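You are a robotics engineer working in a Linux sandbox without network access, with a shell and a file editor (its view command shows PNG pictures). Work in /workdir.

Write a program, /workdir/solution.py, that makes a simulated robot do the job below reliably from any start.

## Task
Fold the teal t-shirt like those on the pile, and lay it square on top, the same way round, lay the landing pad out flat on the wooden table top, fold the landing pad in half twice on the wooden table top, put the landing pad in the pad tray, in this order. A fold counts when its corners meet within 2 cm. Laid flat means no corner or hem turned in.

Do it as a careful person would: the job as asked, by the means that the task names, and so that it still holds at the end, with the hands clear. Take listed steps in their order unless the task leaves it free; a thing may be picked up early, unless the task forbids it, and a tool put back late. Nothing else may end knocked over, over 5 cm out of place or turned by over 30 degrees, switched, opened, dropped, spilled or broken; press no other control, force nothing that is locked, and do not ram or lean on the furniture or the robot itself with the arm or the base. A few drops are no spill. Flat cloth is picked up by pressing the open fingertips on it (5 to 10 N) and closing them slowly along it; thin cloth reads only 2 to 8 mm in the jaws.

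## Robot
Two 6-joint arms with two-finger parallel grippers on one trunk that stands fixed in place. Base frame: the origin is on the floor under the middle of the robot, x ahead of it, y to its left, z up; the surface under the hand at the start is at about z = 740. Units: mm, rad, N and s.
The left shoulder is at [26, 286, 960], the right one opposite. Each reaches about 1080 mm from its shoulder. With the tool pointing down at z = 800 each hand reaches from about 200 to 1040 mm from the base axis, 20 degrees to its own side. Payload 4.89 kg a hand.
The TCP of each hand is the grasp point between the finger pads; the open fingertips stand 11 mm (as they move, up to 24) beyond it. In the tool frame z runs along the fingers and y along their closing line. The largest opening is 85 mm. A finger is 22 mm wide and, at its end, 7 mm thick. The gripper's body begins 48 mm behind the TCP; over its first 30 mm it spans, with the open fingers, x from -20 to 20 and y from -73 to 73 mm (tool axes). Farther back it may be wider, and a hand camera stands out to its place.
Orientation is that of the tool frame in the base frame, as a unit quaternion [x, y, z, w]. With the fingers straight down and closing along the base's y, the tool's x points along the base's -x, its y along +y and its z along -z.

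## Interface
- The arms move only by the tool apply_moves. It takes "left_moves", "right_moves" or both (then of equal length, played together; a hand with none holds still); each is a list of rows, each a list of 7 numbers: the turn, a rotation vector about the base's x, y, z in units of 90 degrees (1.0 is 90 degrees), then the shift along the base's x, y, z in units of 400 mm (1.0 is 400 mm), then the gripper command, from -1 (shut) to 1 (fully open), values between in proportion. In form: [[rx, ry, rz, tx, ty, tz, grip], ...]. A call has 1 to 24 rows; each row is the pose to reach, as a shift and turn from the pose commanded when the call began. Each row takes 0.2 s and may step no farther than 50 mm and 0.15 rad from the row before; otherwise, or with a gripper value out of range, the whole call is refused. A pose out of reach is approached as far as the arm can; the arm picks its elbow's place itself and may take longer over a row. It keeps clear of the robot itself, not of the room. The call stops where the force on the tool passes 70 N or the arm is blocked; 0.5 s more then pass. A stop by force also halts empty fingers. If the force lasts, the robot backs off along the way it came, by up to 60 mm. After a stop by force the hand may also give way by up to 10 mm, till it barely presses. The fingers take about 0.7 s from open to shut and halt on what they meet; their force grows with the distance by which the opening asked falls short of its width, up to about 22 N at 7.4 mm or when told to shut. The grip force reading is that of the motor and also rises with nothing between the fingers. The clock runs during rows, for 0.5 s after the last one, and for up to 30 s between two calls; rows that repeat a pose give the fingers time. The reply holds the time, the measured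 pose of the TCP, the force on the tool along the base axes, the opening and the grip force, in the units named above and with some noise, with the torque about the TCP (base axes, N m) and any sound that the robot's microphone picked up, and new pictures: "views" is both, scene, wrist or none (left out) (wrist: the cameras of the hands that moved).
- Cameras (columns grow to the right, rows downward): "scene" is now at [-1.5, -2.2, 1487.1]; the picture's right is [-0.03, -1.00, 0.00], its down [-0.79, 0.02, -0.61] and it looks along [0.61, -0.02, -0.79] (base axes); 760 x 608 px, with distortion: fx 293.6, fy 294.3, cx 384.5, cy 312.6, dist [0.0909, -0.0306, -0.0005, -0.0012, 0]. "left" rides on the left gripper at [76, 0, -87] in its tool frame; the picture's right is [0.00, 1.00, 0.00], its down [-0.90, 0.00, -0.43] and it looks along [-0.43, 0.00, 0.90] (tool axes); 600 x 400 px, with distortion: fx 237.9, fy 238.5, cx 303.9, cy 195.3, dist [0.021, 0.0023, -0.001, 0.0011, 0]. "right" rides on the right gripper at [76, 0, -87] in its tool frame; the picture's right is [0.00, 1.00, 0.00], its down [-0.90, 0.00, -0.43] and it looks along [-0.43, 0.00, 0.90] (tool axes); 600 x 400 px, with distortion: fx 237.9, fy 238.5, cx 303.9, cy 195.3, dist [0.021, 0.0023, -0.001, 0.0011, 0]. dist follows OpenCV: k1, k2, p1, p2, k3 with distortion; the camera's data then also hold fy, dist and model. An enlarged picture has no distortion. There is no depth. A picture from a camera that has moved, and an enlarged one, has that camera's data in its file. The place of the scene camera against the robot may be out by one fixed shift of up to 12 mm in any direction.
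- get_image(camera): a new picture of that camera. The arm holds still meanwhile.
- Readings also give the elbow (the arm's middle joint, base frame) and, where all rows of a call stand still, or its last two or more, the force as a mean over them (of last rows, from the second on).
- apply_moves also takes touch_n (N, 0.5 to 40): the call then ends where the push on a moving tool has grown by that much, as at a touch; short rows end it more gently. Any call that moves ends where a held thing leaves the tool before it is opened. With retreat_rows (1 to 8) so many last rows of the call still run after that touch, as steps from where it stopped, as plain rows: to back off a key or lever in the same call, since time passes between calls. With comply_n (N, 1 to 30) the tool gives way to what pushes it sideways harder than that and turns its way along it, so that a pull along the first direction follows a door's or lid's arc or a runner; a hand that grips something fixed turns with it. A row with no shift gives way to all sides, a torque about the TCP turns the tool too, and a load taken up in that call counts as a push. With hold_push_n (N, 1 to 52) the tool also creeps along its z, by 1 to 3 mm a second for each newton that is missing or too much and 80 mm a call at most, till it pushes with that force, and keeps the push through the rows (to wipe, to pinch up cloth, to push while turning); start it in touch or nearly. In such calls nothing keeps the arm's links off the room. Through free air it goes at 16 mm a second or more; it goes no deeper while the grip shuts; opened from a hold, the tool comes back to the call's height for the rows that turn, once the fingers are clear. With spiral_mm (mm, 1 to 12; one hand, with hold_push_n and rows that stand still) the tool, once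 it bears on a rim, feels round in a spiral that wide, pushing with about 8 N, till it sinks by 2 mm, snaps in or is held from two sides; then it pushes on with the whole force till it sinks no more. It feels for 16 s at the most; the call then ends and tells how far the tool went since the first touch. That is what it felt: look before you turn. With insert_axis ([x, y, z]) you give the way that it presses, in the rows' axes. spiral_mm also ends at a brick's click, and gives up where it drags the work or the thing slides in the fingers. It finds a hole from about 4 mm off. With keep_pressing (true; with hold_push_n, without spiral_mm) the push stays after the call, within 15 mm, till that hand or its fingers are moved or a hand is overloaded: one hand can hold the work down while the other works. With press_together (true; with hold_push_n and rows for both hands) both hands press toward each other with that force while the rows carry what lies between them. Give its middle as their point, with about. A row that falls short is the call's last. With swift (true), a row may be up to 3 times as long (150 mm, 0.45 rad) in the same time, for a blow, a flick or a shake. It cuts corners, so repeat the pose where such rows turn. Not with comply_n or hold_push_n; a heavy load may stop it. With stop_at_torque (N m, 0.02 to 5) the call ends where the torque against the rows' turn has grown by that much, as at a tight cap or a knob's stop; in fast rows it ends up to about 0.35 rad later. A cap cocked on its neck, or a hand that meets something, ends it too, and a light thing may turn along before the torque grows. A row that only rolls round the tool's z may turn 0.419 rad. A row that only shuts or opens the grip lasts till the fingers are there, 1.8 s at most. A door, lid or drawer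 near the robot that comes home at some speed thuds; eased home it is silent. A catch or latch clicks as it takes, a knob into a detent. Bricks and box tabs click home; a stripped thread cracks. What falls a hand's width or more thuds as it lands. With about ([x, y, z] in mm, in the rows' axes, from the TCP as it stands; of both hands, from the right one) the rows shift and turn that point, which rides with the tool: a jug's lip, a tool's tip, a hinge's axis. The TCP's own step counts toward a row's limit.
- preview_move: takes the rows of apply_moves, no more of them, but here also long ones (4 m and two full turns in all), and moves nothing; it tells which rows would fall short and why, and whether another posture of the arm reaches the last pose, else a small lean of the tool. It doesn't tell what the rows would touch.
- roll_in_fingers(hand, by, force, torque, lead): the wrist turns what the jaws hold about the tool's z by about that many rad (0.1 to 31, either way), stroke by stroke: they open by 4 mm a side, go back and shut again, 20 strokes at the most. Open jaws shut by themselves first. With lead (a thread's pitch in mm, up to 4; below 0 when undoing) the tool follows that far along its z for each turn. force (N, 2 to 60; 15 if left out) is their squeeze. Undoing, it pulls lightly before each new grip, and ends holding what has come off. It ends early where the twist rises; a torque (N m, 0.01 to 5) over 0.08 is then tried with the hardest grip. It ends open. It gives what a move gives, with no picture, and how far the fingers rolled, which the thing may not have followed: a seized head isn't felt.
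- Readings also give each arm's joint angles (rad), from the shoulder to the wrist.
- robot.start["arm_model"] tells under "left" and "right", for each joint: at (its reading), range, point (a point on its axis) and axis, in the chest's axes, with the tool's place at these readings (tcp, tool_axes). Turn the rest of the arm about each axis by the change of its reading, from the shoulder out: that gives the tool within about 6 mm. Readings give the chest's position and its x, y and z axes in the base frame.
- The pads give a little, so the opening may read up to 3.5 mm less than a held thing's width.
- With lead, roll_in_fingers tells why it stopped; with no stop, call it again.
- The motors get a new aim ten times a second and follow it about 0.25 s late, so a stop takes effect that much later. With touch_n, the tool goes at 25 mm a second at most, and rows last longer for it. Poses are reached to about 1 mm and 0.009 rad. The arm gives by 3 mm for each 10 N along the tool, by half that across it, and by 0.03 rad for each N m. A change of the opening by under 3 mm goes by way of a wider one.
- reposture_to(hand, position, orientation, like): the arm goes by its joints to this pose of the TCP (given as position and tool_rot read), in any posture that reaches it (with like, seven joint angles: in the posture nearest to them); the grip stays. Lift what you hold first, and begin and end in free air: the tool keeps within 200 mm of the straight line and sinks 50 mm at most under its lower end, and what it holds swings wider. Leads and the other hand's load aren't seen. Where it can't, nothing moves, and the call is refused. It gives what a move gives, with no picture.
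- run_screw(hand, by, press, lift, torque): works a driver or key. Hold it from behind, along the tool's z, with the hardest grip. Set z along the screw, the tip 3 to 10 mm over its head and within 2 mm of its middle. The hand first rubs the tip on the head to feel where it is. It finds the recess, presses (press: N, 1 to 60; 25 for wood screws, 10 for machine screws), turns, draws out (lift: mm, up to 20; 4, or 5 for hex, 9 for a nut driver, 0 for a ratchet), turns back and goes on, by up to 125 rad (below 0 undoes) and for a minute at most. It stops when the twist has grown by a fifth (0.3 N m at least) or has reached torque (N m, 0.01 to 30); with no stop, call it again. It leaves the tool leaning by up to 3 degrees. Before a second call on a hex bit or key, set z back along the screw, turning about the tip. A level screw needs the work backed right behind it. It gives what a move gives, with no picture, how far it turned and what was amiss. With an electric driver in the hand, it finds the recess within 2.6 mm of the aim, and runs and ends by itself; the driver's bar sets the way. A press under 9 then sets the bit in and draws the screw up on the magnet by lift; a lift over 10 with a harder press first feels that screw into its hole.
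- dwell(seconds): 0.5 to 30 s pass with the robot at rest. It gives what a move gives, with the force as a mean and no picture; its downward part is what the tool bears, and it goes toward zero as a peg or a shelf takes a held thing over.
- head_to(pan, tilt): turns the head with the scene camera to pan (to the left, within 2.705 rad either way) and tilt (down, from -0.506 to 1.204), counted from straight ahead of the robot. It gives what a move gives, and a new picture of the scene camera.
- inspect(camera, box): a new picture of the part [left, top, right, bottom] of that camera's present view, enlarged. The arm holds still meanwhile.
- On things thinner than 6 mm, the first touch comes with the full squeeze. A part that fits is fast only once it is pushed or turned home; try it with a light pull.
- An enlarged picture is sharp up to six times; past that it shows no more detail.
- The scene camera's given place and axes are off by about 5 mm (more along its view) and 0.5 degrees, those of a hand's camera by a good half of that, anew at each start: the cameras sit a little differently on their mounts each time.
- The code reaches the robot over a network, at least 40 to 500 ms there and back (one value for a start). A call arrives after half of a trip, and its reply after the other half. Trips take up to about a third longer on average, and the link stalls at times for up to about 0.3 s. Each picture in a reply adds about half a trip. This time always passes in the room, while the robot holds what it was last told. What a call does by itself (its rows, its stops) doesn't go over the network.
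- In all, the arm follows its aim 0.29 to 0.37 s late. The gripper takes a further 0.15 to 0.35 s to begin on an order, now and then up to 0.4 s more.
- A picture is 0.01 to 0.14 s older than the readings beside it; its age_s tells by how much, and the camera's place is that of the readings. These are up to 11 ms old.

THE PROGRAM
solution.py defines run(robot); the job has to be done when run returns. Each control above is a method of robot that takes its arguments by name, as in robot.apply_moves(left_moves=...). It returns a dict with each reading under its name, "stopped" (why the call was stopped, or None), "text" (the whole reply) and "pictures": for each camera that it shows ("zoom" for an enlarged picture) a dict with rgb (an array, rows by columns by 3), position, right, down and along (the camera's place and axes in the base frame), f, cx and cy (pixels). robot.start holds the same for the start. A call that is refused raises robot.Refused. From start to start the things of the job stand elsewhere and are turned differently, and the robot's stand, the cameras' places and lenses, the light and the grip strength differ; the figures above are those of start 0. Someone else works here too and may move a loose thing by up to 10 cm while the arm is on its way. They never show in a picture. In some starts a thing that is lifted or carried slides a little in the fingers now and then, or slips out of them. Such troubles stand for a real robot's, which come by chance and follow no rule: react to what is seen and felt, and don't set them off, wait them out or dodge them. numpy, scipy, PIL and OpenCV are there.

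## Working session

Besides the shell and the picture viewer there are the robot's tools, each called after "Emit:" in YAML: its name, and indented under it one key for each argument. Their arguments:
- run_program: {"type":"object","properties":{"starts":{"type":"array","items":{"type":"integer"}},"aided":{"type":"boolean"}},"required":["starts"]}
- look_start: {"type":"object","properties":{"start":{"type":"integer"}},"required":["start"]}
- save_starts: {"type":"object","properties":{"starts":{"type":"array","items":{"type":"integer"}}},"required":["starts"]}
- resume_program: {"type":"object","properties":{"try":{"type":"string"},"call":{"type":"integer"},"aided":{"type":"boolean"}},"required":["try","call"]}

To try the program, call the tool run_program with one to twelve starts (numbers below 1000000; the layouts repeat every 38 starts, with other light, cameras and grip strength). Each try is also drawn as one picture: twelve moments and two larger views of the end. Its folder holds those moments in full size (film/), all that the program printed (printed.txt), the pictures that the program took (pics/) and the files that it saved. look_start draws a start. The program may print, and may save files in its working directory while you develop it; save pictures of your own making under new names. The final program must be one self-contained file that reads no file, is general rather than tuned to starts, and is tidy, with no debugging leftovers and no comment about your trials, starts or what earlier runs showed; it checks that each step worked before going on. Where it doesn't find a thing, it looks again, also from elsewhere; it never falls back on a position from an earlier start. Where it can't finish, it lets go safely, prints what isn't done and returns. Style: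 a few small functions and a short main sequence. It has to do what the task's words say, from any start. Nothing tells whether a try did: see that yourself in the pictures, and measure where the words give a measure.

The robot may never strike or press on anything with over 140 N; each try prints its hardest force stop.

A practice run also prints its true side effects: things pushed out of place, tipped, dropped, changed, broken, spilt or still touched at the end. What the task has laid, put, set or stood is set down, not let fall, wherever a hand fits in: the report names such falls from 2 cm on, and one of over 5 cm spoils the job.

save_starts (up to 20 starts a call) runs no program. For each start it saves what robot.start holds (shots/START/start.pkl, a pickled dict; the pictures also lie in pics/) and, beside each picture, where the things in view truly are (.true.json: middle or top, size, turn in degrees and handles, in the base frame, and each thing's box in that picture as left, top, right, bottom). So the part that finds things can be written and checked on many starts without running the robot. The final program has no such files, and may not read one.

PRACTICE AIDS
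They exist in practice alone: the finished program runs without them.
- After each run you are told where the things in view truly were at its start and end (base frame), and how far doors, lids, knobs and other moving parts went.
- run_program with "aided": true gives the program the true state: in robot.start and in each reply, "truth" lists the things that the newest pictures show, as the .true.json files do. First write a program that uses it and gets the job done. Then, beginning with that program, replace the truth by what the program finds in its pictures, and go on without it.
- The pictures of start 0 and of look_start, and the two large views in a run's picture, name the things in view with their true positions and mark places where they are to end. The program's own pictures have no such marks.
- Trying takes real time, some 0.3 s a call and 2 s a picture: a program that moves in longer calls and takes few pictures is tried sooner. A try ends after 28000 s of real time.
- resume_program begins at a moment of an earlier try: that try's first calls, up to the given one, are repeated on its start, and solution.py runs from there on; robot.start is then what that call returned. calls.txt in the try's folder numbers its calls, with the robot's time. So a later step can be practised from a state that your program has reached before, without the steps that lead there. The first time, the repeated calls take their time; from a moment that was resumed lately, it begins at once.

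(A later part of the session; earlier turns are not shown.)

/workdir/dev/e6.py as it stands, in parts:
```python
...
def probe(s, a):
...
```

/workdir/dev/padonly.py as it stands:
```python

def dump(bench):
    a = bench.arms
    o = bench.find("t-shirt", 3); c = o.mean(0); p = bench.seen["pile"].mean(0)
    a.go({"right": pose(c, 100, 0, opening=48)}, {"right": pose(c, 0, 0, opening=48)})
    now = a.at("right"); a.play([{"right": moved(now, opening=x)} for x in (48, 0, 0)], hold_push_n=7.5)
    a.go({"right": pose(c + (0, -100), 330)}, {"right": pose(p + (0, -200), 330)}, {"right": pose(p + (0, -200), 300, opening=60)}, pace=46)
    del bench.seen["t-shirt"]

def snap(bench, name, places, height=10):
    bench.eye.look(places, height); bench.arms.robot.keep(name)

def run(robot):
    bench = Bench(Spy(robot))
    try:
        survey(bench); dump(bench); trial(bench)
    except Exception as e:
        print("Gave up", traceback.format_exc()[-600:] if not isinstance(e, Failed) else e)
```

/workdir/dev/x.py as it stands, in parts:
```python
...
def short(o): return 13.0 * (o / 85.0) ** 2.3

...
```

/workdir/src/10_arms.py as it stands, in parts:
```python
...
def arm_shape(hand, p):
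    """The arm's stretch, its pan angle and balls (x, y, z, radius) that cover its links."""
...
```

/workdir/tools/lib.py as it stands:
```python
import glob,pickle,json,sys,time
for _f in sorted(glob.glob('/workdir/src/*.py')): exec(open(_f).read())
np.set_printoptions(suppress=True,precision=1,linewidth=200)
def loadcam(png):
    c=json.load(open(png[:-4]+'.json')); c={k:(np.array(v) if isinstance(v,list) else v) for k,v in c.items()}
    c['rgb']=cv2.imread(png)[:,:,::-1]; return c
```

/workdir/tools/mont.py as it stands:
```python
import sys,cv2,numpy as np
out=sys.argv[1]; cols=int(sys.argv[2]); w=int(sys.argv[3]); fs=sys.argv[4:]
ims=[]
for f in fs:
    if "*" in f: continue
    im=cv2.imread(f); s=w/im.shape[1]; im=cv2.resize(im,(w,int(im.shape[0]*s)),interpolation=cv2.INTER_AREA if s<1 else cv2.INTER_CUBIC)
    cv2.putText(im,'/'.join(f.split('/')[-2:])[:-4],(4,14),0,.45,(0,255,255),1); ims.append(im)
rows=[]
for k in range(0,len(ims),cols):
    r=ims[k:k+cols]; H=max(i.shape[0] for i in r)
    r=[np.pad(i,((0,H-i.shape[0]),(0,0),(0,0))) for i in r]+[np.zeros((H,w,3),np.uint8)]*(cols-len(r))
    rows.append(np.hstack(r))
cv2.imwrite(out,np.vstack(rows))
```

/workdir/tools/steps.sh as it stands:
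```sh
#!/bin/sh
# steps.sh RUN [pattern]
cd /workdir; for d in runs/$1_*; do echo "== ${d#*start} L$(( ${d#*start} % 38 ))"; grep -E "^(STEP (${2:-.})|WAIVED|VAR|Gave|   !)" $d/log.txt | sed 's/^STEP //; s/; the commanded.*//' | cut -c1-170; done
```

Emit:
run_program:
  starts: [76,78,79,80,82,83,84,85,86,88,89,98]
  aided: true

```text
start 76: the program ran to its end; ended at 179 s after 93 calls; force stops 0; side effects: none; picture: runs/017_start76/film.png
truly, at the start (base frame, mm): teal t-shirt middle [606.0, -300.0, 742.0], its own corners (two of the hem, then the upper outer ends) [[375.0, -133.0, 742.0], [375.0, -466.0, 742.0], [721.0, -552.0, 743.0], [721.0, -47.0, 743.0]], the middle of its top edge [809.0, -300.0, 742.0], 100% lying open; landing pad middle [520.0, 118.0, 741.0], its own corners [[302.0, 285.0, 731.0], [355.0, -93.0, 741.0], [729.0, -44.0, 744.0], [675.0, 334.0, 741.0]], 100% lying open; wooden table top top [705.0, -300.0, 740.0], turned -90.0 degrees; pad tray top [910.0, 336.0, 744.0], turned -171.0 degrees
truly, at the end (base frame, mm): teal t-shirt middle [546.0, -922.0, 777.0], its own corners (two of the hem, then the upper outer ends) [[493.0, -931.0, 741.0], [467.0, -985.0, 742.0], [546.0, -978.0, 741.0], [537.0, -862.0, 741.0]], the middle of its top edge [622.0, -974.0, 743.0], 19% lying open; landing pad middle [925.0, 343.0, 767.0], its own corners [[934.0, 394.0, 745.0], [820.0, 429.0, 750.0], [809.0, 419.0, 758.0], [823.0, 398.0, 745.0]], 20% lying open; wooden table top top [705.0, -300.0, 740.0], turned -90.0 degrees; pad tray top [910.0, 336.0, 744.0], turned -171.0 degrees; folded teal t-shirt middle [545.0, -704.0, 771.0], turned -89.0 degrees; folded teal t-shirt middle [555.0, -700.0, 750.0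], turned -91.0 degrees

start 78: the program ran to its end; ended at 214 s after 94 calls; force stops 0; side effects: none; picture: runs/017_start78/film.png
truly, at the start (base frame, mm): teal t-shirt middle [506.0, -150.0, 742.0], its own corners (two of the hem, then the upper outer ends) [[275.0, 17.0, 742.0], [275.0, -317.0, 742.0], [621.0, -402.0, 743.0], [621.0, 102.0, 743.0]], the middle of its top edge [709.0, -150.0, 742.0], 100% lying open; landing pad middle [399.0, 246.0, 740.0], its own corners [[210.0, 445.0, 731.0], [207.0, 63.0, 728.0], [581.0, 54.0, 747.0], [586.0, 435.0, 741.0]], 100% lying open; wooden table top top [605.0, -150.0, 740.0], turned -90.0 degrees; pad tray top [803.0, 288.0, 744.0], turned -163.0 degrees; pad tray middle [803.0, 288.0, 757.0], turned -163.0 degrees; folded teal t-shirt middle [445.0, -555.0, 771.0], turned -89.0 degrees; folded teal t-shirt middle [455.0, -551.0, 750.0], turned -91.0 degrees
truly, at the end (base frame, mm): teal t-shirt middle [450.0, -763.0, 771.0], its own corners (two of the hem, then the upper outer ends) [[371.0, -748.0, 742.0], [372.0, -831.0, 742.0], [449.0, -840.0, 741.0], [445.0, -740.0, 741.0]], the middle of its top edge [479.0, -851.0, 755.0], 21% lying open; landing pad middle [800.0, 289.0, 750.0], its own corners [[678.0, 324.0, 745.0], [718.0, 364.0, 749.0], [678.0, 343.0, 748.0], [679.0, 329.0, 746.0]], 28% lying open; wooden table top top [605.0, -150.0, 740.0], turned -90.0 degrees; pad tray top [803.0, 288.0, 744.0], turned -163.0 degrees; folded teal t-shirt middle [445.0, -555.0, 771.0], turned -89.0 degrees; folded teal t-shirt middle [455.0, -551.0, 750.0], turned -91.0 degrees

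start 79: the program ran to its end; ended at 203 s after 95 calls; force stops 0; side effects: none; picture: runs/017_start79/film.png
truly, at the start (base frame, mm): teal t-shirt middle [606.0, -150.0, 742.0], its own corners (two of the hem, then the upper outer ends) [[375.0, 17.0, 742.0], [375.0, -316.0, 742.0], [721.0, -402.0, 743.0], [721.0, 102.0, 743.0]], the middle of its top edge [809.0, -150.0, 742.0], 100% lying open; landing pad middle [483.0, 261.0, 739.0], its own corners [[313.0, 435.0, 686.0], [313.0, 56.0, 731.0], [686.0, 92.0, 748.0], [644.0, 471.0, 741.0]], 100% lying open; wooden table top top [705.0, -150.0, 740.0], turned -90.0 degrees; pad tray top [868.0, 253.0, 744.0], turned 1.0 degrees; pad tray middle [868.0, 253.0, 757.0], turned 1.0 degrees; folded teal t-shirt middle [545.0, -555.0, 771.0], turned -89.0 degrees; folded teal t-shirt middle [555.0, -551.0, 750.0], turned -91.0 degrees
truly, at the end (base frame, mm): teal t-shirt middle [542.0, -792.0, 775.0], its own corners (two of the hem, then the upper outer ends) [[490.0, -756.0, 741.0], [477.0, -826.0, 741.0], [545.0, -854.0, 741.0], [524.0, -740.0, 741.0]], the middle of its top edge [631.0, -849.0, 741.0], 18% lying open; landing pad middle [858.0, 259.0, 753.0], its own corners [[805.0, 349.0, 747.0], [820.0, 356.0, 745.0], [739.0, 316.0, 778.0], [741.0, 228.0, 781.0]], 28% lying open; wooden table top top [705.0, -150.0, 740.0], turned -90.0 degrees; pad tray top [868.0, 253.0, 744.0], turned 0.0 degrees; folded teal t-shirt middle [545.0, -555.0, 771.0], turned -89.0 degrees; folded teal t-shirt middle [555.0, -551.0, 750.0], turned -91.0 degrees

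start 80: the program ran to its end; ended at 218 s after 104 calls; force stops 1, the hardest at 70 N; side effects: none; picture: runs/017_start80/film.png
truly, at the start (base frame, mm): teal t-shirt middle [606.0, -300.0, 742.0], its own corners (two of the hem, then the upper outer ends) [[375.0, -133.0, 742.0], [375.0, -466.0, 742.0], [721.0, -552.0, 743.0], [721.0, -47.0, 742.0]], the middle of its top edge [809.0, -300.0, 742.0], 100% lying open; landing pad middle [531.0, 105.0, 741.0], its own corners [[324.0, 289.0, 741.0], [350.0, -92.0, 741.0], [727.0, -72.0, 746.0], [702.0, 308.0, 741.0]], 100% lying open; wooden table top top [705.0, -300.0, 740.0], turned -90.0 degrees; pad tray top [895.0, 173.0, 744.0], turned -64.0 degrees; pad tray middle [895.0, 173.0, 757.0], turned -64.0 degrees; folded teal t-shirt middle [545.0, -704.0, 771.0], turned -89.0 degrees; folded teal t-shirt middle [555.0, -700.0, 750.0], turned -91.0 degrees
truly, at the end (base frame, mm): teal t-shirt middle [549.0, -930.0, 778.0], its own corners (two of the hem, then the upper outer ends) [[465.0, -891.0, 742.0], [474.0, -980.0, 742.0], [554.0, -1009.0, 741.0], [544.0, -881.0, 741.0]], the middle of its top edge [569.0, -868.0, 746.0], 17% lying open; landing pad middle [915.0, 167.0, 752.0], its own corners [[791.0, 172.0, 745.0], [793.0, 204.0, 751.0], [785.0, 181.0, 749.0], [796.0, 170.0, 747.0]], 26% lying open; wooden table top top [705.0, -300.0, 740.0], turned -90.0 degrees; pad tray top [895.0, 173.0, 744.0], turned -64.0 degrees; folded teal t-shirt middle [545.0, -704.0, 771.0], turned -89.0 degrees; folded teal t-shirt middle [555.0, -700.0, 750.0], turned -91.0 degrees

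start 82: the program ran to its end; ended at 172 s after 95 calls; force stops 1, the hardest at 70 N; side effects: none; picture: runs/017_start82/film.png
truly, at the start (base frame, mm): teal t-shirt middle [556.0, -100.0, 742.0], its own corners (two of the hem, then the upper outer ends) [[325.0, 67.0, 742.0], [325.0, -267.0, 742.0], [671.0, -352.0, 743.0], [671.0, 152.0, 743.0]], the middle of its top edge [759.0, -100.0, 742.0], 100% lying open; landing pad middle [477.0, 309.0, 741.0], its own corners [[291.0, 514.0, 741.0], [277.0, 132.0, 741.0], [653.0, 111.0, 745.0], [668.0, 492.0, 747.0]], 100% lying open; wooden table top top [655.0, -100.0, 740.0], turned -90.0 degrees; pad tray top [810.0, 490.0, 744.0], turned 25.0 degrees; pad tray middle [810.0, 490.0, 757.0], turned 25.0 degrees
truly, at the end (base frame, mm): teal t-shirt middle [493.0, -707.0, 780.0], its own corners (two of the hem, then the upper outer ends) [[439.0, -703.0, 741.0], [439.0, -764.0, 742.0], [511.0, -793.0, 741.0], [478.0, -680.0, 741.0]], the middle of its top edge [599.0, -714.0, 747.0], 18% lying open; landing pad middle [790.0, 472.0, 758.0], its own corners [[702.0, 463.0, 745.0], [680.0, 521.0, 758.0], [670.0, 513.0, 754.0], [681.0, 473.0, 745.0]], 23% lying open; wooden table top top [655.0, -100.0, 740.0], turned -90.0 degrees; pad tray top [797.0, 480.0, 744.0], turned 28.0 degrees; folded teal t-shirt middle [495.0, -505.0, 771.0], turned -89.0 degrees; folded teal t-shirt middle [505.0, -501.0, 750.0], turned -91.0 degrees; pad tray middle [797.0, 480.0, 757.0], turned 28.0 degrees

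start 83: the program ran to its end; ended at 192 s after 93 calls; force stops 0; side effects: none; picture: runs/017_start83/film.png
truly, at the start (base frame, mm): teal t-shirt middle [556.0, -200.0, 742.0], its own corners (two of the hem, then the upper outer ends) [[325.0, -33.0, 742.0], [325.0, -366.0, 742.0], [671.0, -452.0, 743.0], [671.0, 52.0, 743.0]], the middle of its top edge [759.0, -200.0, 742.0], 100% lying open; landing pad middle [432.0, 218.0, 739.0], its own corners [[259.0, 431.0, 727.0], [267.0, 52.0, 686.0], [598.0, 13.0, 749.0], [631.0, 393.0, 741.0]], 99% lying open; wooden table top top [655.0, -200.0, 740.0], turned -90.0 degrees; pad tray top [787.0, 396.0, 744.0], turned 6.0 degrees; pad tray middle [787.0, 396.0, 757.0], turned 6.0 degrees
truly, at the end (base frame, mm): teal t-shirt middle [487.0, -831.0, 776.0], its own corners (two of the hem, then the upper outer ends) [[424.0, -801.0, 742.0], [407.0, -889.0, 741.0], [507.0, -916.0, 741.0], [486.0, -814.0, 741.0]], the middle of its top edge [506.0, -776.0, 742.0], 18% lying open; landing pad middle [785.0, 404.0, 752.0], its own corners [[692.0, 482.0, 745.0], [715.0, 467.0, 752.0], [661.0, 458.0, 747.0], [662.0, 457.0, 745.0]], 28% lying open; wooden table top top [655.0, -200.0, 740.0], turned -90.0 degrees; pad tray top [787.0, 396.0, 744.0], turned 6.0 degrees; folded teal t-shirt middle [495.0, -605.0, 771.0], turned -89.0 degrees; folded teal t-shirt middle [505.0, -601.0, 750.0], turned -91.0 degrees; pad tray middle [787.0, 396.0, 757.0], turned 6.0 degrees

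start 84: the program ran to its end; ended at 196 s after 98 calls; force stops 0; side effects: none; picture: runs/017_start84/film.png
truly, at the start (base frame, mm): teal t-shirt middle [506.0, -250.0, 742.0], its own corners (two of the hem, then the upper outer ends) [[275.0, -83.0, 742.0], [275.0, -416.0, 742.0], [621.0, -502.0, 743.0], [621.0, 2.0, 743.0]], the middle of its top edge [709.0, -250.0, 742.0], 100% lying open; landing pad middle [379.0, 159.0, 738.0], its own corners [[212.0, 336.0, 685.0], [209.0, -44.0, 726.0], [580.0, -13.0, 748.0], [543.0, 367.0, 741.0]], 98% lying open; wooden table top top [605.0, -250.0, 740.0], turned -90.0 degrees; pad tray top [732.0, 375.0, 744.0], turned -18.0 degrees; pad tray middle [732.0, 375.0, 757.0], turned -18.0 degrees
truly, at the end (base frame, mm): teal t-shirt middle [484.0, -855.0, 770.0], its own corners (two of the hem, then the upper outer ends) [[431.0, -880.0, 741.0], [382.0, -928.0, 742.0], [497.0, -955.0, 741.0], [476.0, -822.0, 741.0]], the middle of its top edge [528.0, -889.0, 742.0], 22% lying open; landing pad middle [738.0, 373.0, 755.0], its own corners [[620.0, 352.0, 745.0], [628.0, 371.0, 747.0], [731.0, 229.0, 795.0], [805.0, 216.0, 748.0]], 32% lying open; wooden table top top [605.0, -250.0, 740.0], turned -90.0 degrees; pad tray top [732.0, 375.0, 744.0], turned -18.0 degrees; folded teal t-shirt middle [445.0, -655.0, 771.0], turned -89.0 degrees; folded teal t-shirt middle [455.0, -651.0, 750.0], turned -91.0 degrees; pad tray middle [732.0, 375.0, 757.0], turned -18.0 degrees

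start 85: the program ran to its end; ended at 184 s after 90 calls; force stops 0; side effects: none; picture: runs/017_start85/film.png
truly, at the start (base frame, mm): teal t-shirt middle [556.0, -200.0, 742.0], its own corners (two of the hem, then the upper outer ends) [[325.0, -33.0, 742.0], [325.0, -367.0, 742.0], [671.0, -452.0, 743.0], [671.0, 52.0, 743.0]], the middle of its top edge [759.0, -200.0, 742.0], 100% lying open; landing pad middle [457.0, 218.0, 740.0], its own corners [[319.0, 458.0, 741.0], [259.0, 90.0, 690.0], [587.0, -12.0, 747.0], [684.0, 356.0, 741.0]], 100% lying open; wooden table top top [655.0, -200.0, 740.0], turned -90.0 degrees; pad tray top [830.0, 377.0, 744.0], turned 174.0 degrees; pad tray middle [830.0, 377.0, 757.0], turned 174.0 degrees
truly, at the end (base frame, mm): teal t-shirt middle [491.0, -830.0, 776.0], its own corners (two of the hem, then the upper outer ends) [[449.0, -778.0, 742.0], [437.0, -853.0, 741.0], [501.0, -917.0, 741.0], [478.0, -807.0, 741.0]], the middle of its top edge [597.0, -823.0, 747.0], 19% lying open; landing pad middle [848.0, 398.0, 758.0], its own corners [[703.0, 341.0, 745.0], [728.0, 334.0, 746.0], [808.0, 291.0, 745.0], [838.0, 278.0, 745.0]], 30% lying open; wooden table top top [655.0, -200.0, 740.0], turned -90.0 degrees; pad tray top [830.0, 377.0, 744.0], turned 173.0 degrees; folded teal t-shirt middle [495.0, -605.0, 771.0], turned -89.0 degrees; folded teal t-shirt middle [505.0, -601.0, 750.0], turned -91.0 degrees

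start 86: the program ran to its end; ended at 193 s after 97 calls; force stops 1, the hardest at 70 N; side effects: none; picture: runs/017_start86/film.png
truly, at the start (base frame, mm): teal t-shirt middle [606.0, -100.0, 742.0], its own corners (two of the hem, then the upper outer ends) [[375.0, 67.0, 742.0], [375.0, -266.0, 742.0], [721.0, -352.0, 743.0], [721.0, 152.0, 743.0]], the middle of its top edge [809.0, -100.0, 742.0], 100% lying open; landing pad middle [505.0, 331.0, 741.0], its own corners [[309.0, 525.0, 733.0], [315.0, 143.0, 738.0], [692.0, 144.0, 749.0], [686.0, 526.0, 741.0]], 100% lying open; wooden table top top [705.0, -100.0, 740.0], turned -90.0 degrees; pad tray top [856.0, 327.0, 744.0], turned -1.0 degrees; folded teal t-shirt middle [545.0, -505.0, 771.0], turned -89.0 degrees; folded teal t-shirt middle [555.0, -501.0, 750.0], turned -91.0 degrees; pad tray middle [856.0, 327.0, 757.0], turned -1.0 degrees
truly, at the end (base frame, mm): teal t-shirt middle [540.0, -713.0, 774.0], its own corners (two of the hem, then the upper outer ends) [[495.0, -718.0, 742.0], [483.0, -790.0, 742.0], [542.0, -782.0, 741.0], [514.0, -664.0, 741.0]], the middle of its top edge [595.0, -783.0, 743.0], 20% lying open; landing pad middle [865.0, 343.0, 763.0], its own corners [[787.0, 411.0, 745.0], [786.0, 397.0, 746.0], [774.0, 422.0, 751.0], [776.0, 424.0, 745.0]], 19% lying open; wooden table top top [705.0, -100.0, 740.0], turned -90.0 degrees; pad tray top [856.0, 327.0, 744.0], turned -1.0 degrees; folded teal t-shirt middle [545.0, -505.0, 771.0], turned -89.0 degrees; folded teal t-shirt middle [555.0, -501.0, 750.0], turned -91.0 degrees

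start 88: the program ran to its end; ended at 182 s after 92 calls; force stops 0; side effects: none; picture: runs/017_start88/film.png
truly, at the start (base frame, mm): teal t-shirt middle [656.0, -200.0, 742.0], its own corners (two of the hem, then the upper outer ends) [[425.0, -33.0, 742.0], [425.0, -367.0, 742.0], [771.0, -452.0, 743.0], [771.0, 52.0, 743.0]], the middle of its top edge [859.0, -200.0, 742.0], 100% lying open; landing pad middle [559.0, 209.0, 741.0], its own corners [[356.0, 395.0, 732.0], [376.0, 14.0, 741.0], [754.0, 30.0, 752.0], [732.0, 410.0, 741.0]], 100% lying open; wooden table top top [755.0, -200.0, 740.0], turned -90.0 degrees; pad tray top [894.0, 444.0, 744.0], turned -5.0 degrees; pad tray middle [894.0, 444.0, 757.0], turned -5.0 degrees; folded teal t-shirt middle [595.0, -605.0, 771.0], turned -89.0 degrees; folded teal t-shirt middle [605.0, -601.0, 750.0], turned -91.0 degrees
truly, at the end (base frame, mm): teal t-shirt middle [598.0, -826.0, 777.0], its own corners (two of the hem, then the upper outer ends) [[545.0, -819.0, 742.0], [515.0, -893.0, 742.0], [596.0, -910.0, 741.0], [580.0, -797.0, 741.0]], the middle of its top edge [706.0, -811.0, 746.0], 19% lying open; landing pad middle [907.0, 447.0, 748.0], its own corners [[823.0, 530.0, 745.0], [819.0, 520.0, 750.0], [828.0, 556.0, 745.0], [820.0, 548.0, 745.0]], 29% lying open; wooden table top top [755.0, -200.0, 740.0], turned -90.0 degrees; pad tray top [894.0, 444.0, 744.0], turned -5.0 degrees; folded teal t-shirt middle [595.0, -605.0, 771.0], turned -89.0 degrees; folded teal t-shirt middle [605.0, -601.0, 750.0], turned -91.0 degrees

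start 89: the program ran to its end; ended at 192 s after 94 calls; force stops 0; side effects: none; picture: runs/017_start89/film.png
truly, at the start (base frame, mm): teal t-shirt middle [656.0, -150.0, 742.0], its own corners (two of the hem, then the upper outer ends) [[425.0, 17.0, 742.0], [425.0, -316.0, 742.0], [771.0, -402.0, 743.0], [771.0, 102.0, 743.0]], the middle of its top edge [859.0, -150.0, 742.0], 100% lying open; landing pad middle [537.0, 264.0, 739.0], its own corners [[363.0, 434.0, 687.0], [367.0, 57.0, 738.0], [742.0, 98.0, 748.0], [695.0, 477.0, 741.0]], 100% lying open; wooden table top top [755.0, -150.0, 740.0], turned -90.0 degrees; pad tray top [918.0, 357.0, 744.0], turned -106.0 degrees; folded teal t-shirt middle [595.0, -555.0, 771.0], turned -89.0 degrees; folded teal t-shirt middle [605.0, -551.0, 750.0], turned -91.0 degrees
truly, at the end (base frame, mm): teal t-shirt middle [596.0, -782.0, 775.0], its own corners (two of the hem, then the upper outer ends) [[540.0, -765.0, 742.0], [501.0, -825.0, 742.0], [609.0, -847.0, 741.0], [583.0, -740.0, 741.0]], the middle of its top edge [616.0, -717.0, 742.0], 19% lying open; landing pad middle [926.0, 357.0, 749.0], its own corners [[866.0, 471.0, 745.0], [878.0, 447.0, 751.0], [832.0, 446.0, 746.0], [873.0, 470.0, 747.0]], 28% lying open; wooden table top top [755.0, -150.0, 740.0], turned -90.0 degrees; pad tray top [918.0, 357.0, 744.0], turned -105.0 degrees; folded teal t-shirt middle [595.0, -555.0, 771.0], turned -89.0 degrees; folded teal t-shirt middle [605.0, -551.0, 750.0], turned -91.0 degrees

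start 98: the program ran to its end; ended at 171 s after 88 calls; force stops 0; side effects: none; picture: runs/017_start98/film.png
truly, at the start (base frame, mm): teal t-shirt middle [656.0, -250.0, 742.0], its own corners (two of the hem, then the upper outer ends) [[425.0, -83.0, 742.0], [425.0, -416.0, 742.0], [771.0, -502.0, 743.0], [771.0, 3.0, 743.0]], the middle of its top edge [859.0, -250.0, 742.0], 100% lying open; landing pad middle [545.0, 165.0, 739.0], its own corners [[396.0, 399.0, 741.0], [366.0, 26.0, 683.0], [683.0, -58.0, 753.0], [764.0, 313.0, 741.0]], 100% lying open; wooden table top top [755.0, -250.0, 740.0], turned -90.0 degrees; pad tray top [905.0, 350.0, 744.0], turned 34.0 degrees; pad tray middle [905.0, 350.0, 757.0], turned 34.0 degrees; folded teal t-shirt middle [595.0, -654.0, 771.0], turned -89.0 degrees; folded teal t-shirt middle [605.0, -650.0, 750.0], turned -91.0 degrees
truly, at the end (base frame, mm): teal t-shirt middle [590.0, -858.0, 769.0], its own corners (two of the hem, then the upper outer ends) [[525.0, -894.0, 742.0], [531.0, -942.0, 742.0], [594.0, -952.0, 741.0], [572.0, -884.0, 741.0]], the middle of its top edge [679.0, -907.0, 749.0], 23% lying open; landing pad middle [932.0, 349.0, 755.0], its own corners [[808.0, 360.0, 745.0], [816.0, 368.0, 749.0], [794.0, 357.0, 746.0], [823.0, 340.0, 746.0]], 25% lying open; wooden table top top [755.0, -250.0, 740.0], turned -90.0 degrees; pad tray top [905.0, 350.0, 744.0], turned 34.0 degrees; folded teal t-shirt middle [595.0, -654.0, 771.0], turned -89.0 degrees; folded teal t-shirt middle [605.0, -650.0, 750.0], turned -91.0 degrees
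```

```bash
cd /workdir; tools/steps.sh 017 'lay_flat|fold_once|fold_again|put_in' | grep -v -E "WAIVED"; python3 tools/mont.py my/m.png 6 310 runs/017*/*touch.png runs/017*/*ridge.png; python3 tools/mont.py my/m2.png 6 310 runs/017*/*fold_again.png runs/017*/*tray.png runs/017*/*carry.png
```

```text
== 76 L0
VAR skew/drift 0 35 lean/inset 0.3 4 TR 0
lay_flat t=75 [571,-26] -0.02 size [385,382] sides [377,381,377,379] top 6 open 1.00 ok
fold_once t=111 [579,26] -0.72 size [195,389] pairs [2,30] [-12,14] max 30 top 18 open 0.54 ok
fold_again t=146 [570,253] 0.15 size [207,185] corners [[16,-16],[10,25],[-14,3],[-12,-12]] max 43 top 43 open 0.26 ok
put_in_tray t=178 [916,341] 0.16 size [290,268] corners [[84,-30],[-23,23],[-36,15],[-25,-8]] max 128 top 83 open 0.20 ok
== 78 L2
VAR skew/drift 0 -35 lean/inset 0.3 7 TR 1
lay_flat t=95 [573,-119] -0.00 size [385,384] sides [377,381,378,379] top 4 open 1.00 ok
fold_once t=138 [503,-24] -0.73 size [195,390] pairs [-11,13] [-12,11] max 17 top 17 open 0.54 ok
fold_again t=182 [503,194] 0.32 size [206,193] corners [[18,-16],[9,18],[-14,9],[-13,-12]] max 40 top 35 open 0.27 ok
put_in_tray t=213 [809,291] 0.31 size [285,268] corners [[-15,-12],[36,14],[-9,6],[-12,-8]] max 57 top 42 open 0.28 ok
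== 79 L3
VAR skew/drift 6 0 lean/inset 0.3 4 TR 2
lay_flat t=92 [572,-119] -0.02 size [386,383] sides [378,383,377,381] top 4 open 1.00 ok
fold_once t=127 [563,-31] -0.75 size [187,377] pairs [-59,36] [14,-10] max 69 top 31 open 0.48 ok
fold_again t=167 [547,236] 0.16 size [235,213] corners [[13,62],[7,57],[-55,-26],[35,-92]] max 155 top 53 open 0.29 ok
put_in_tray t=202 [878,258] 0.02 size [286,270] corners [[29,36],[44,43],[-37,4],[-37,-84]] max 155 top 41 open 0.28 ok
== 80 L4
VAR skew/drift 3 0 lean/inset 0.3 7 TR 3
   ! call 32 stopped in row 7 (left hand): the force on the tool passed its limit at 70 N (the readings are from after the stop)
lay_flat t=57 [546,-705] 0.03 size [206,175] sides [362,288,362,383] top 77 open 0.94 FAIL there is no room for the pad
lay_flat t=110 [570,-151] -0.00 size [384,381] sides [376,375,375,380] top 8 open 1.00 ok
fold_once t=149 [555,7] -0.72 size [196,388] pairs [-3,20] [-20,13] max 24 top 19 open 0.54 ok
fold_again t=188 [537,204] 0.46 size [205,193] corners [[12,-19],[8,28],[-8,4],[-12,-13]] max 47 top 36 open 0.26 ok
put_in_tray t=218 [905,174] 0.45 size [287,269] corners [[-4,-9],[11,19],[-6,2],[-1,-13]] max 34 top 43 open 0.26 ok
== 82 L6
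VAR skew/drift 0 70 lean/inset 0.5 7 TR 0
lay_flat t=75 [574,-27] -0.07 size [387,375] sides [335,380,376,315] top 19 open 1.00 FAIL the pad does not lie flat
fold_once t=108 [563,49] -0.69 size [192,388] pairs [3,21] [-2,10] max 22 top 22 open 0.53 ok
fold_again t=144 [469,264] 0.56 size [203,186] corners [[16,-22],[7,19],[-9,10],[-13,-7]] max 42 top 38 open 0.25 ok
   ! call 85 stopped in row 4 (left hand): the force on the tool passed its limit at 70 N (the readings are from after the stop)
put_in_tray t=172 [802,484] 0.49 size [290,268] corners [[3,-35],[11,27],[-2,24],[-11,-16]] max 63 top 58 open 0.23 ok
== 83 L7
VAR skew/drift 0 -70 lean/inset 0.5 4 TR 1
lay_flat t=82 [570,-26] -0.04 size [385,382] sides [377,380,378,379] top 4 open 1.00 ok
fold_once t=120 [484,-52] -0.72 size [197,385] pairs [-12,9] [-6,8] max 15 top 17 open 0.54 ok
fold_again t=162 [476,366] 0.18 size [205,187] corners [[12,-9],[5,12],[-12,9],[-5,-12]] max 29 top 39 open 0.26 ok
put_in_tray t=191 [791,400] 0.11 size [285,269] corners [[11,15],[32,-3],[-22,-6],[-21,-7]] max 55 top 53 open 0.28 ok
== 84 L8
VAR skew/drift 0 35 lean/inset 0.5 7 TR 2
lay_flat t=80 [571,-33] -0.02 size [384,382] sides [375,380,374,377] top 4 open 1.00 ok
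fold_once t=118 [552,29] -0.72 size [193,387] pairs [-20,29] [-10,7] max 35 top 21 open 0.53 ok
fold_again t=163 [593,25] 1.32 size [241,257] corners [[-4,86],[9,87],[-73,-41],[67,-133]] max 230 top 51 open 0.33 ok
put_in_tray t=195 [740,381] 1.25 size [279,281] corners [[33,91],[54,89],[-49,-53],[-38,-127]] max 235 top 56 open 0.32 ok
== 85 L9
VAR skew/drift 0 -35 lean/inset 0.5 4 TR 3
lay_flat t=79 [571,-30] -0.01 size [385,383] sides [375,381,378,380] top 4 open 1.00 ok
fold_once t=115 [505,-26] -0.73 size [198,384] pairs [-16,4] [-6,0] max 17 top 29 open 0.53 ok
fold_again t=154 [583,71] 1.60 size [228,279] corners [[26,73],[23,60],[-31,-28],[-19,-105]] max 184 top 40 open 0.36 ok
put_in_tray t=183 [835,383] 1.46 size [273,292] corners [[23,69],[18,43],[-16,-41],[-25,-72]] max 149 top 66 open 0.30 ok
== 86 L10
VAR skew/drift 6 0 lean/inset 0.7 4 TR 0
lay_flat t=85 [570,-59] -0.01 size [385,382] sides [377,379,376,379] top 4 open 1.00 ok
fold_once t=123 [542,-3] -0.70 size [198,378] pairs [-3,2] [33,-9] max 34 top 23 open 0.53 ok
fold_again t=164 [546,321] 0.12 size [195,195] corners [[12,5],[-10,-31],[1,9],[-3,17]] max 49 top 37 open 0.27 ok
   ! call 88 stopped in row 3 (left hand): the force on the tool passed its limit at 70 N (the readings are from after the stop)
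put_in_tray t=192 [863,333] -0.01 size [286,271] corners [[6,-2],[5,-16],[-7,8],[-5,10]] max 29 top 53 open 0.19 ok
== 88 L12
VAR skew/drift 3 0 lean/inset 0.7 7 TR 1
lay_flat t=80 [634,-27] -0.02 size [387,382] sides [378,381,377,378] top 4 open 1.00 ok
fold_once t=115 [615,0] -0.71 size [203,380] pairs [-5,0] [17,-10] max 20 top 32 open 0.50 ok
fold_again t=154 [523,410] 0.02 size [203,198] corners [[5,-10],[-12,-19],[7,21],[0,8]] max 44 top 33 open 0.29 ok
put_in_tray t=181 [903,452] -0.07 size [291,275] corners [[1,-8],[-2,-19],[4,18],[-3,9]] max 37 top 31 open 0.29 ok
== 89 L13
VAR skew/drift 0 70 lean/inset 0.7 4 TR 2
lay_flat t=82 [631,-31] -0.01 size [385,382] sides [376,381,378,379] top 4 open 1.00 ok
fold_once t=119 [657,48] -0.71 size [196,387] pairs [3,26] [-15,13] max 26 top 19 open 0.54 ok
fold_again t=156 [576,403] -0.22 size [205,196] corners [[-3,3],[12,14],[-15,-24],[6,7]] max 47 top 29 open 0.28 ok
put_in_tray t=191 [923,359] -0.26 size [286,274] corners [[0,13],[18,-7],[-26,-20],[7,14]] max 48 top 36 open 0.28 ok
== 98 L22
VAR skew/drift 0 -70 lean/inset 0.7 7 TR 3
lay_flat t=75 [626,-27] -0.02 size [387,382] sides [377,377,377,378] top 4 open 1.00 ok
fold_once t=109 [578,-51] -0.74 size [198,388] pairs [-21,7] [-8,4] max 22 top 31 open 0.52 ok
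fold_again t=142 [537,214] 0.52 size [217,207] corners [[9,-6],[2,11],[-7,19],[-4,-25]] max 43 top 35 open 0.29 ok
put_in_tray t=170 [917,353] 0.59 size [294,270] corners [[0,4],[11,7],[-13,10],[2,-21]] max 34 top 63 open 0.25 ok
```

View /workdir/my/m.png

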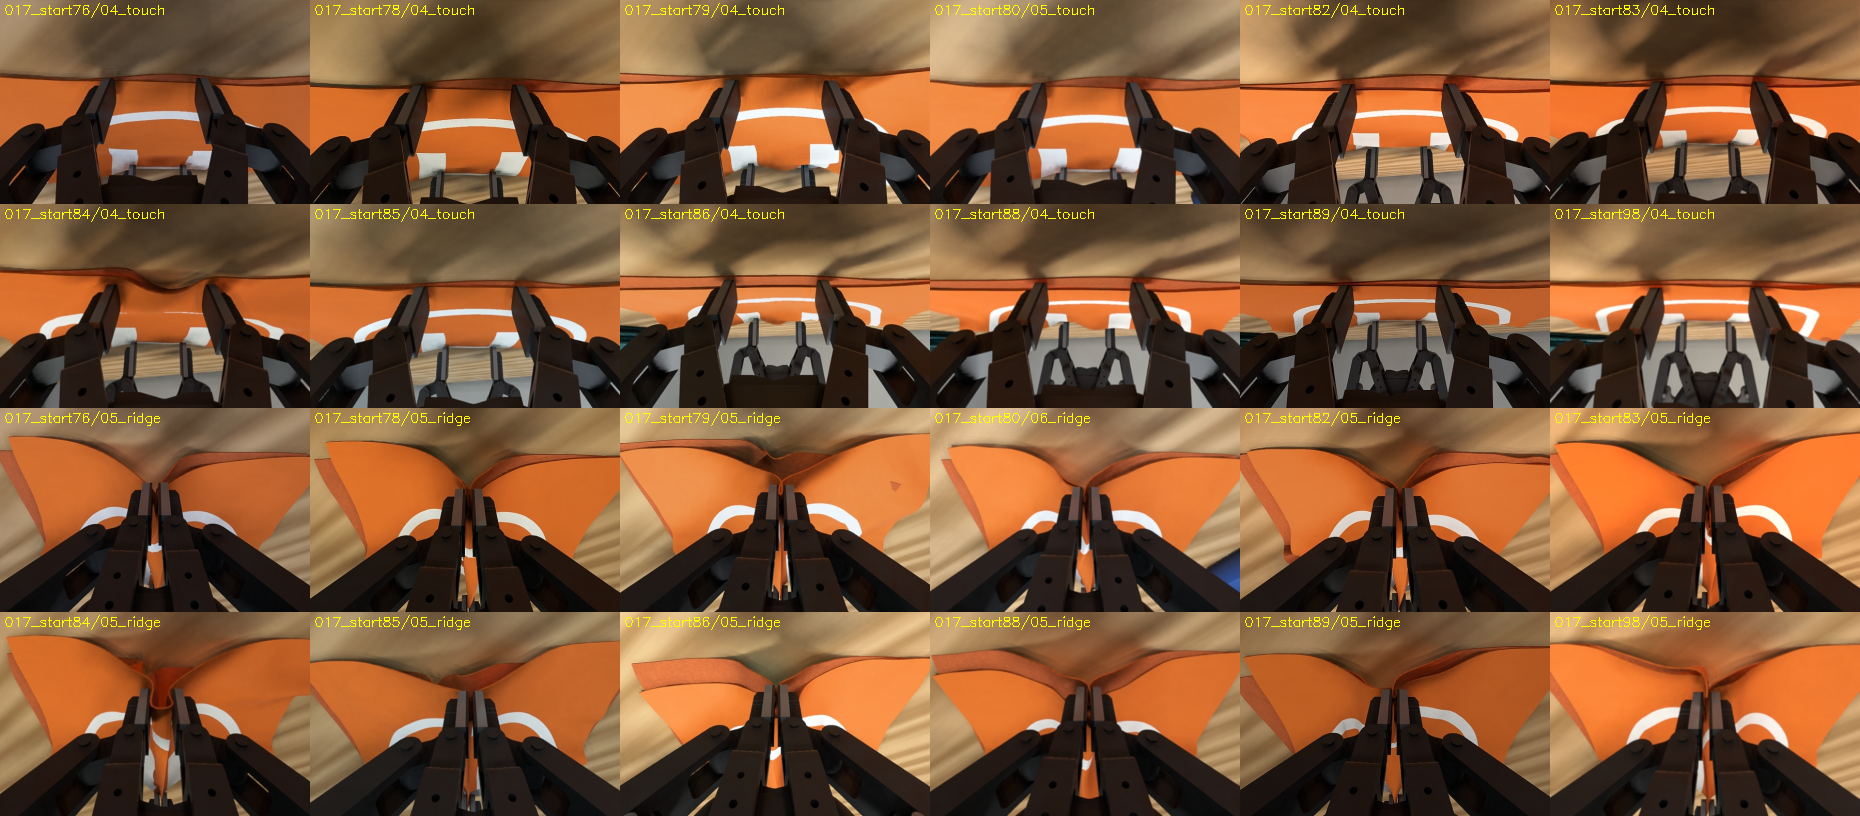

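View /workdir/my/m2.png

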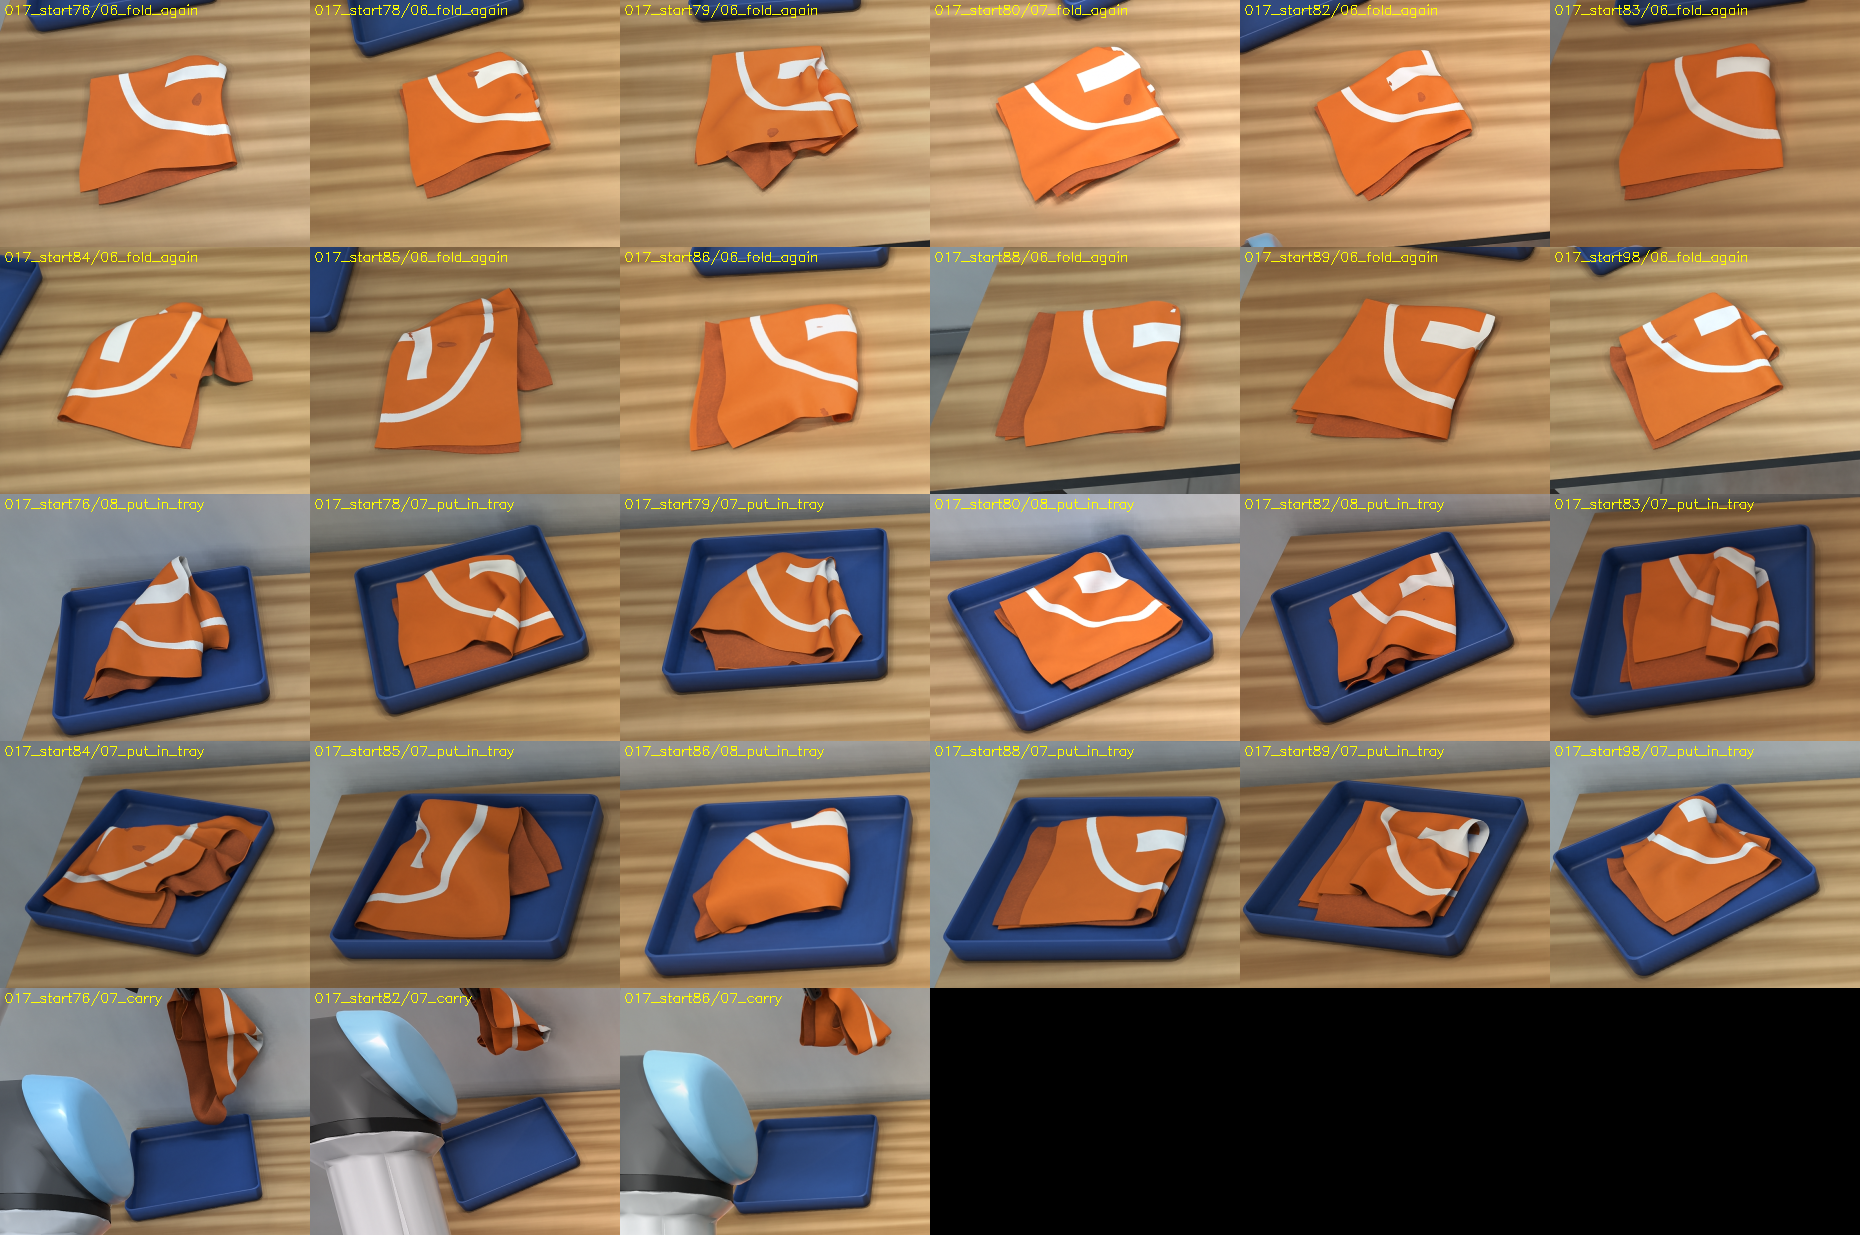

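```bash
cd /workdir
grep -h FOLD runs/010_*/log.txt; grep -B4 "call 53" runs/015_start70/log.txt | grep -v TRUE | cut -c1-130; grep -B2 -A6 "call 32" runs/017_start80/log.txt | grep -v TRUE| cut -c1-130; python3 - <<'EOF'
exec(open('/workdir/tools/lib.py').read())
import re
P=pickle.load(open('runs/014_start4/probe.pkl','rb'))+pickle.load(open('runs/008_start1/probe.pkl','rb'))
n=0
for r,t in P:
    for m in re.finditer(r'(left|right) hand would fall short[^(]*\(row (\d+): ([^;]*)',t):
        if 'other arm' in m.group(3) or 'joint' in m.group(3): continue
        h=m.group(1); p=r[int(m.group(2))-1][h]; s,pan,b=arm_shape(h,p); n+=1
        if n<14: print(m.group(3)[-20:],h,p[:6],round(s),b[34,:3],b[38,:3])
print(n)
EOF
python3 tools/mont.py my/m.png 4 300 runs/010_start{304,418,532,646}/0[12]*.png
```

```text
FOLD 0 -0.0 -0.0 [53. -5.] [41. 34.]
FOLD 1 -0.0 -0.0 [49. -6.] [35.  0.]
FOLD 2 -0.0 -0.0 [ 42. -10.] [-47.  26.]
FOLD 0 -0.6 -0.0 [52. -8.] [22. 36.]
FOLD 1 -0.6 -0.0 [47. -6.] [37. -1.]
FOLD 2 -0.6 -0.0 [-26. -21.] [-37.  16.]
FOLD 0 -0.0 -1.5707963267948966 [ 55. -19.] [26. 43.]
FOLD 1 -0.0 -1.5707963267948966 [45. -5.] [34.  0.]
FOLD 2 -0.0 -1.5707963267948966 [ 39. -14.] [37. 13.]
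FOLD 0 -0.6 -1.5707963267948966 [ 65. -17.] [30. 26.]
FOLD 1 -0.6 -1.5707963267948966 [48. -7.] [35.  0.]
FOLD 2 -0.6 -1.5707963267948966 [ 62. -12.] [37. 13.]
       #50 t=90 w=537 l [473,-146,786] F[1,-1,0] o6.0 g13 r [478,-289,785] F[0,1,0] o3.9 g31
       #51 t=92 w=551 l [473,-146,785] F[0,1,0] o26.1 g0 r [477,-289,784] F[1,1,1] o26.2 g0
       #52 t=94 w=560 l [450,-139,818] F[0,1,0] o26.1 g0 r [454,-297,817] F[0,-1,0] o26.2 g0
   ! call 53 right hand out of reach, approached as far as the arm can: row 1 (row 1: the arm would meet the robot's body; short b
       #30 t=48 w=196 l [340,247,830] F[0,1,0] o48.7 g0 r [361,-54,831] F[0,-1,0] o48.7 g0
       #31 t=49 w=200 l [341,251,763] F[1,0,3] o48.7 g1 r [363,-49,763] F[1,-1,-1] o48.7 g0
   ! call 32 stopped in row 7 (left hand): the force on the tool passed its limit at 70 N (the readings are from after the stop); 
   hold #32 t=52 w=212 l [342,230,767] F[3,-1,3] o2.7 g6 r [363,-30,766] F[-1,1,6] o2.7 g7
       #33 t=53 w=217 l [342,230,767] F[-1,0,1] o3.1 g4 r [363,-30,767] F[0,1,0] o2.7 g7
       #34 t=55 w=225 l [342,229,823] F[0,0,0] o3.1 g4 r [361,-30,823] F[0,0,0] o2.7 g6
       #35 t=57 w=229 l [341,235,824] F[0,-3,0] o3.1 g4 r [361,-37,824] F[0,3,0] o2.7 g7
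eet the robot's body right [ 356.  -471.   292.7    1.8   -0.5   -0.1] 307 [ 239.7 -503.5 1269.7] [ 288.7 -489.8 1169.9]
eet the robot's body right [ 249.3 -351.8   34.4    0.4    0.2   -0.4] 143 [ 296.5 -457.8 1013.7] [ 276.6 -413.2  913. ]
eet the robot's body left [386.6 287.4  66.6  -1.6  -0.4   0.1] 128 [ 285.6  316.4 1051. ] [328.1 304.2 948.1]
eet the robot's body right [ 384.3 -360.5   63.5   -1.5   -0.4    0.2] 127 [ 285.5 -315.3 1046.3] [ 327.1 -334.3  944.1]
eet the robot's body right [ 310.8 -374.8   55.3   -1.6   -0.     0. ] 142 [ 299.  -372.7 1061. ] [ 303.9 -373.6  949.1]
eet the robot's body right [ 435.7 -362.3  120.     1.9   -0.5   -0.2] 142 [ 303.8 -415.8 1084.8] [ 359.4 -393.2  990.1]
eet the robot's body right [ 393.9 -340.8  129.4   -0.9   -0.5   -0.3] 139 [ 279.2 -405.4 1100.5] [ 327.5 -378.2 1003.2]
7
```

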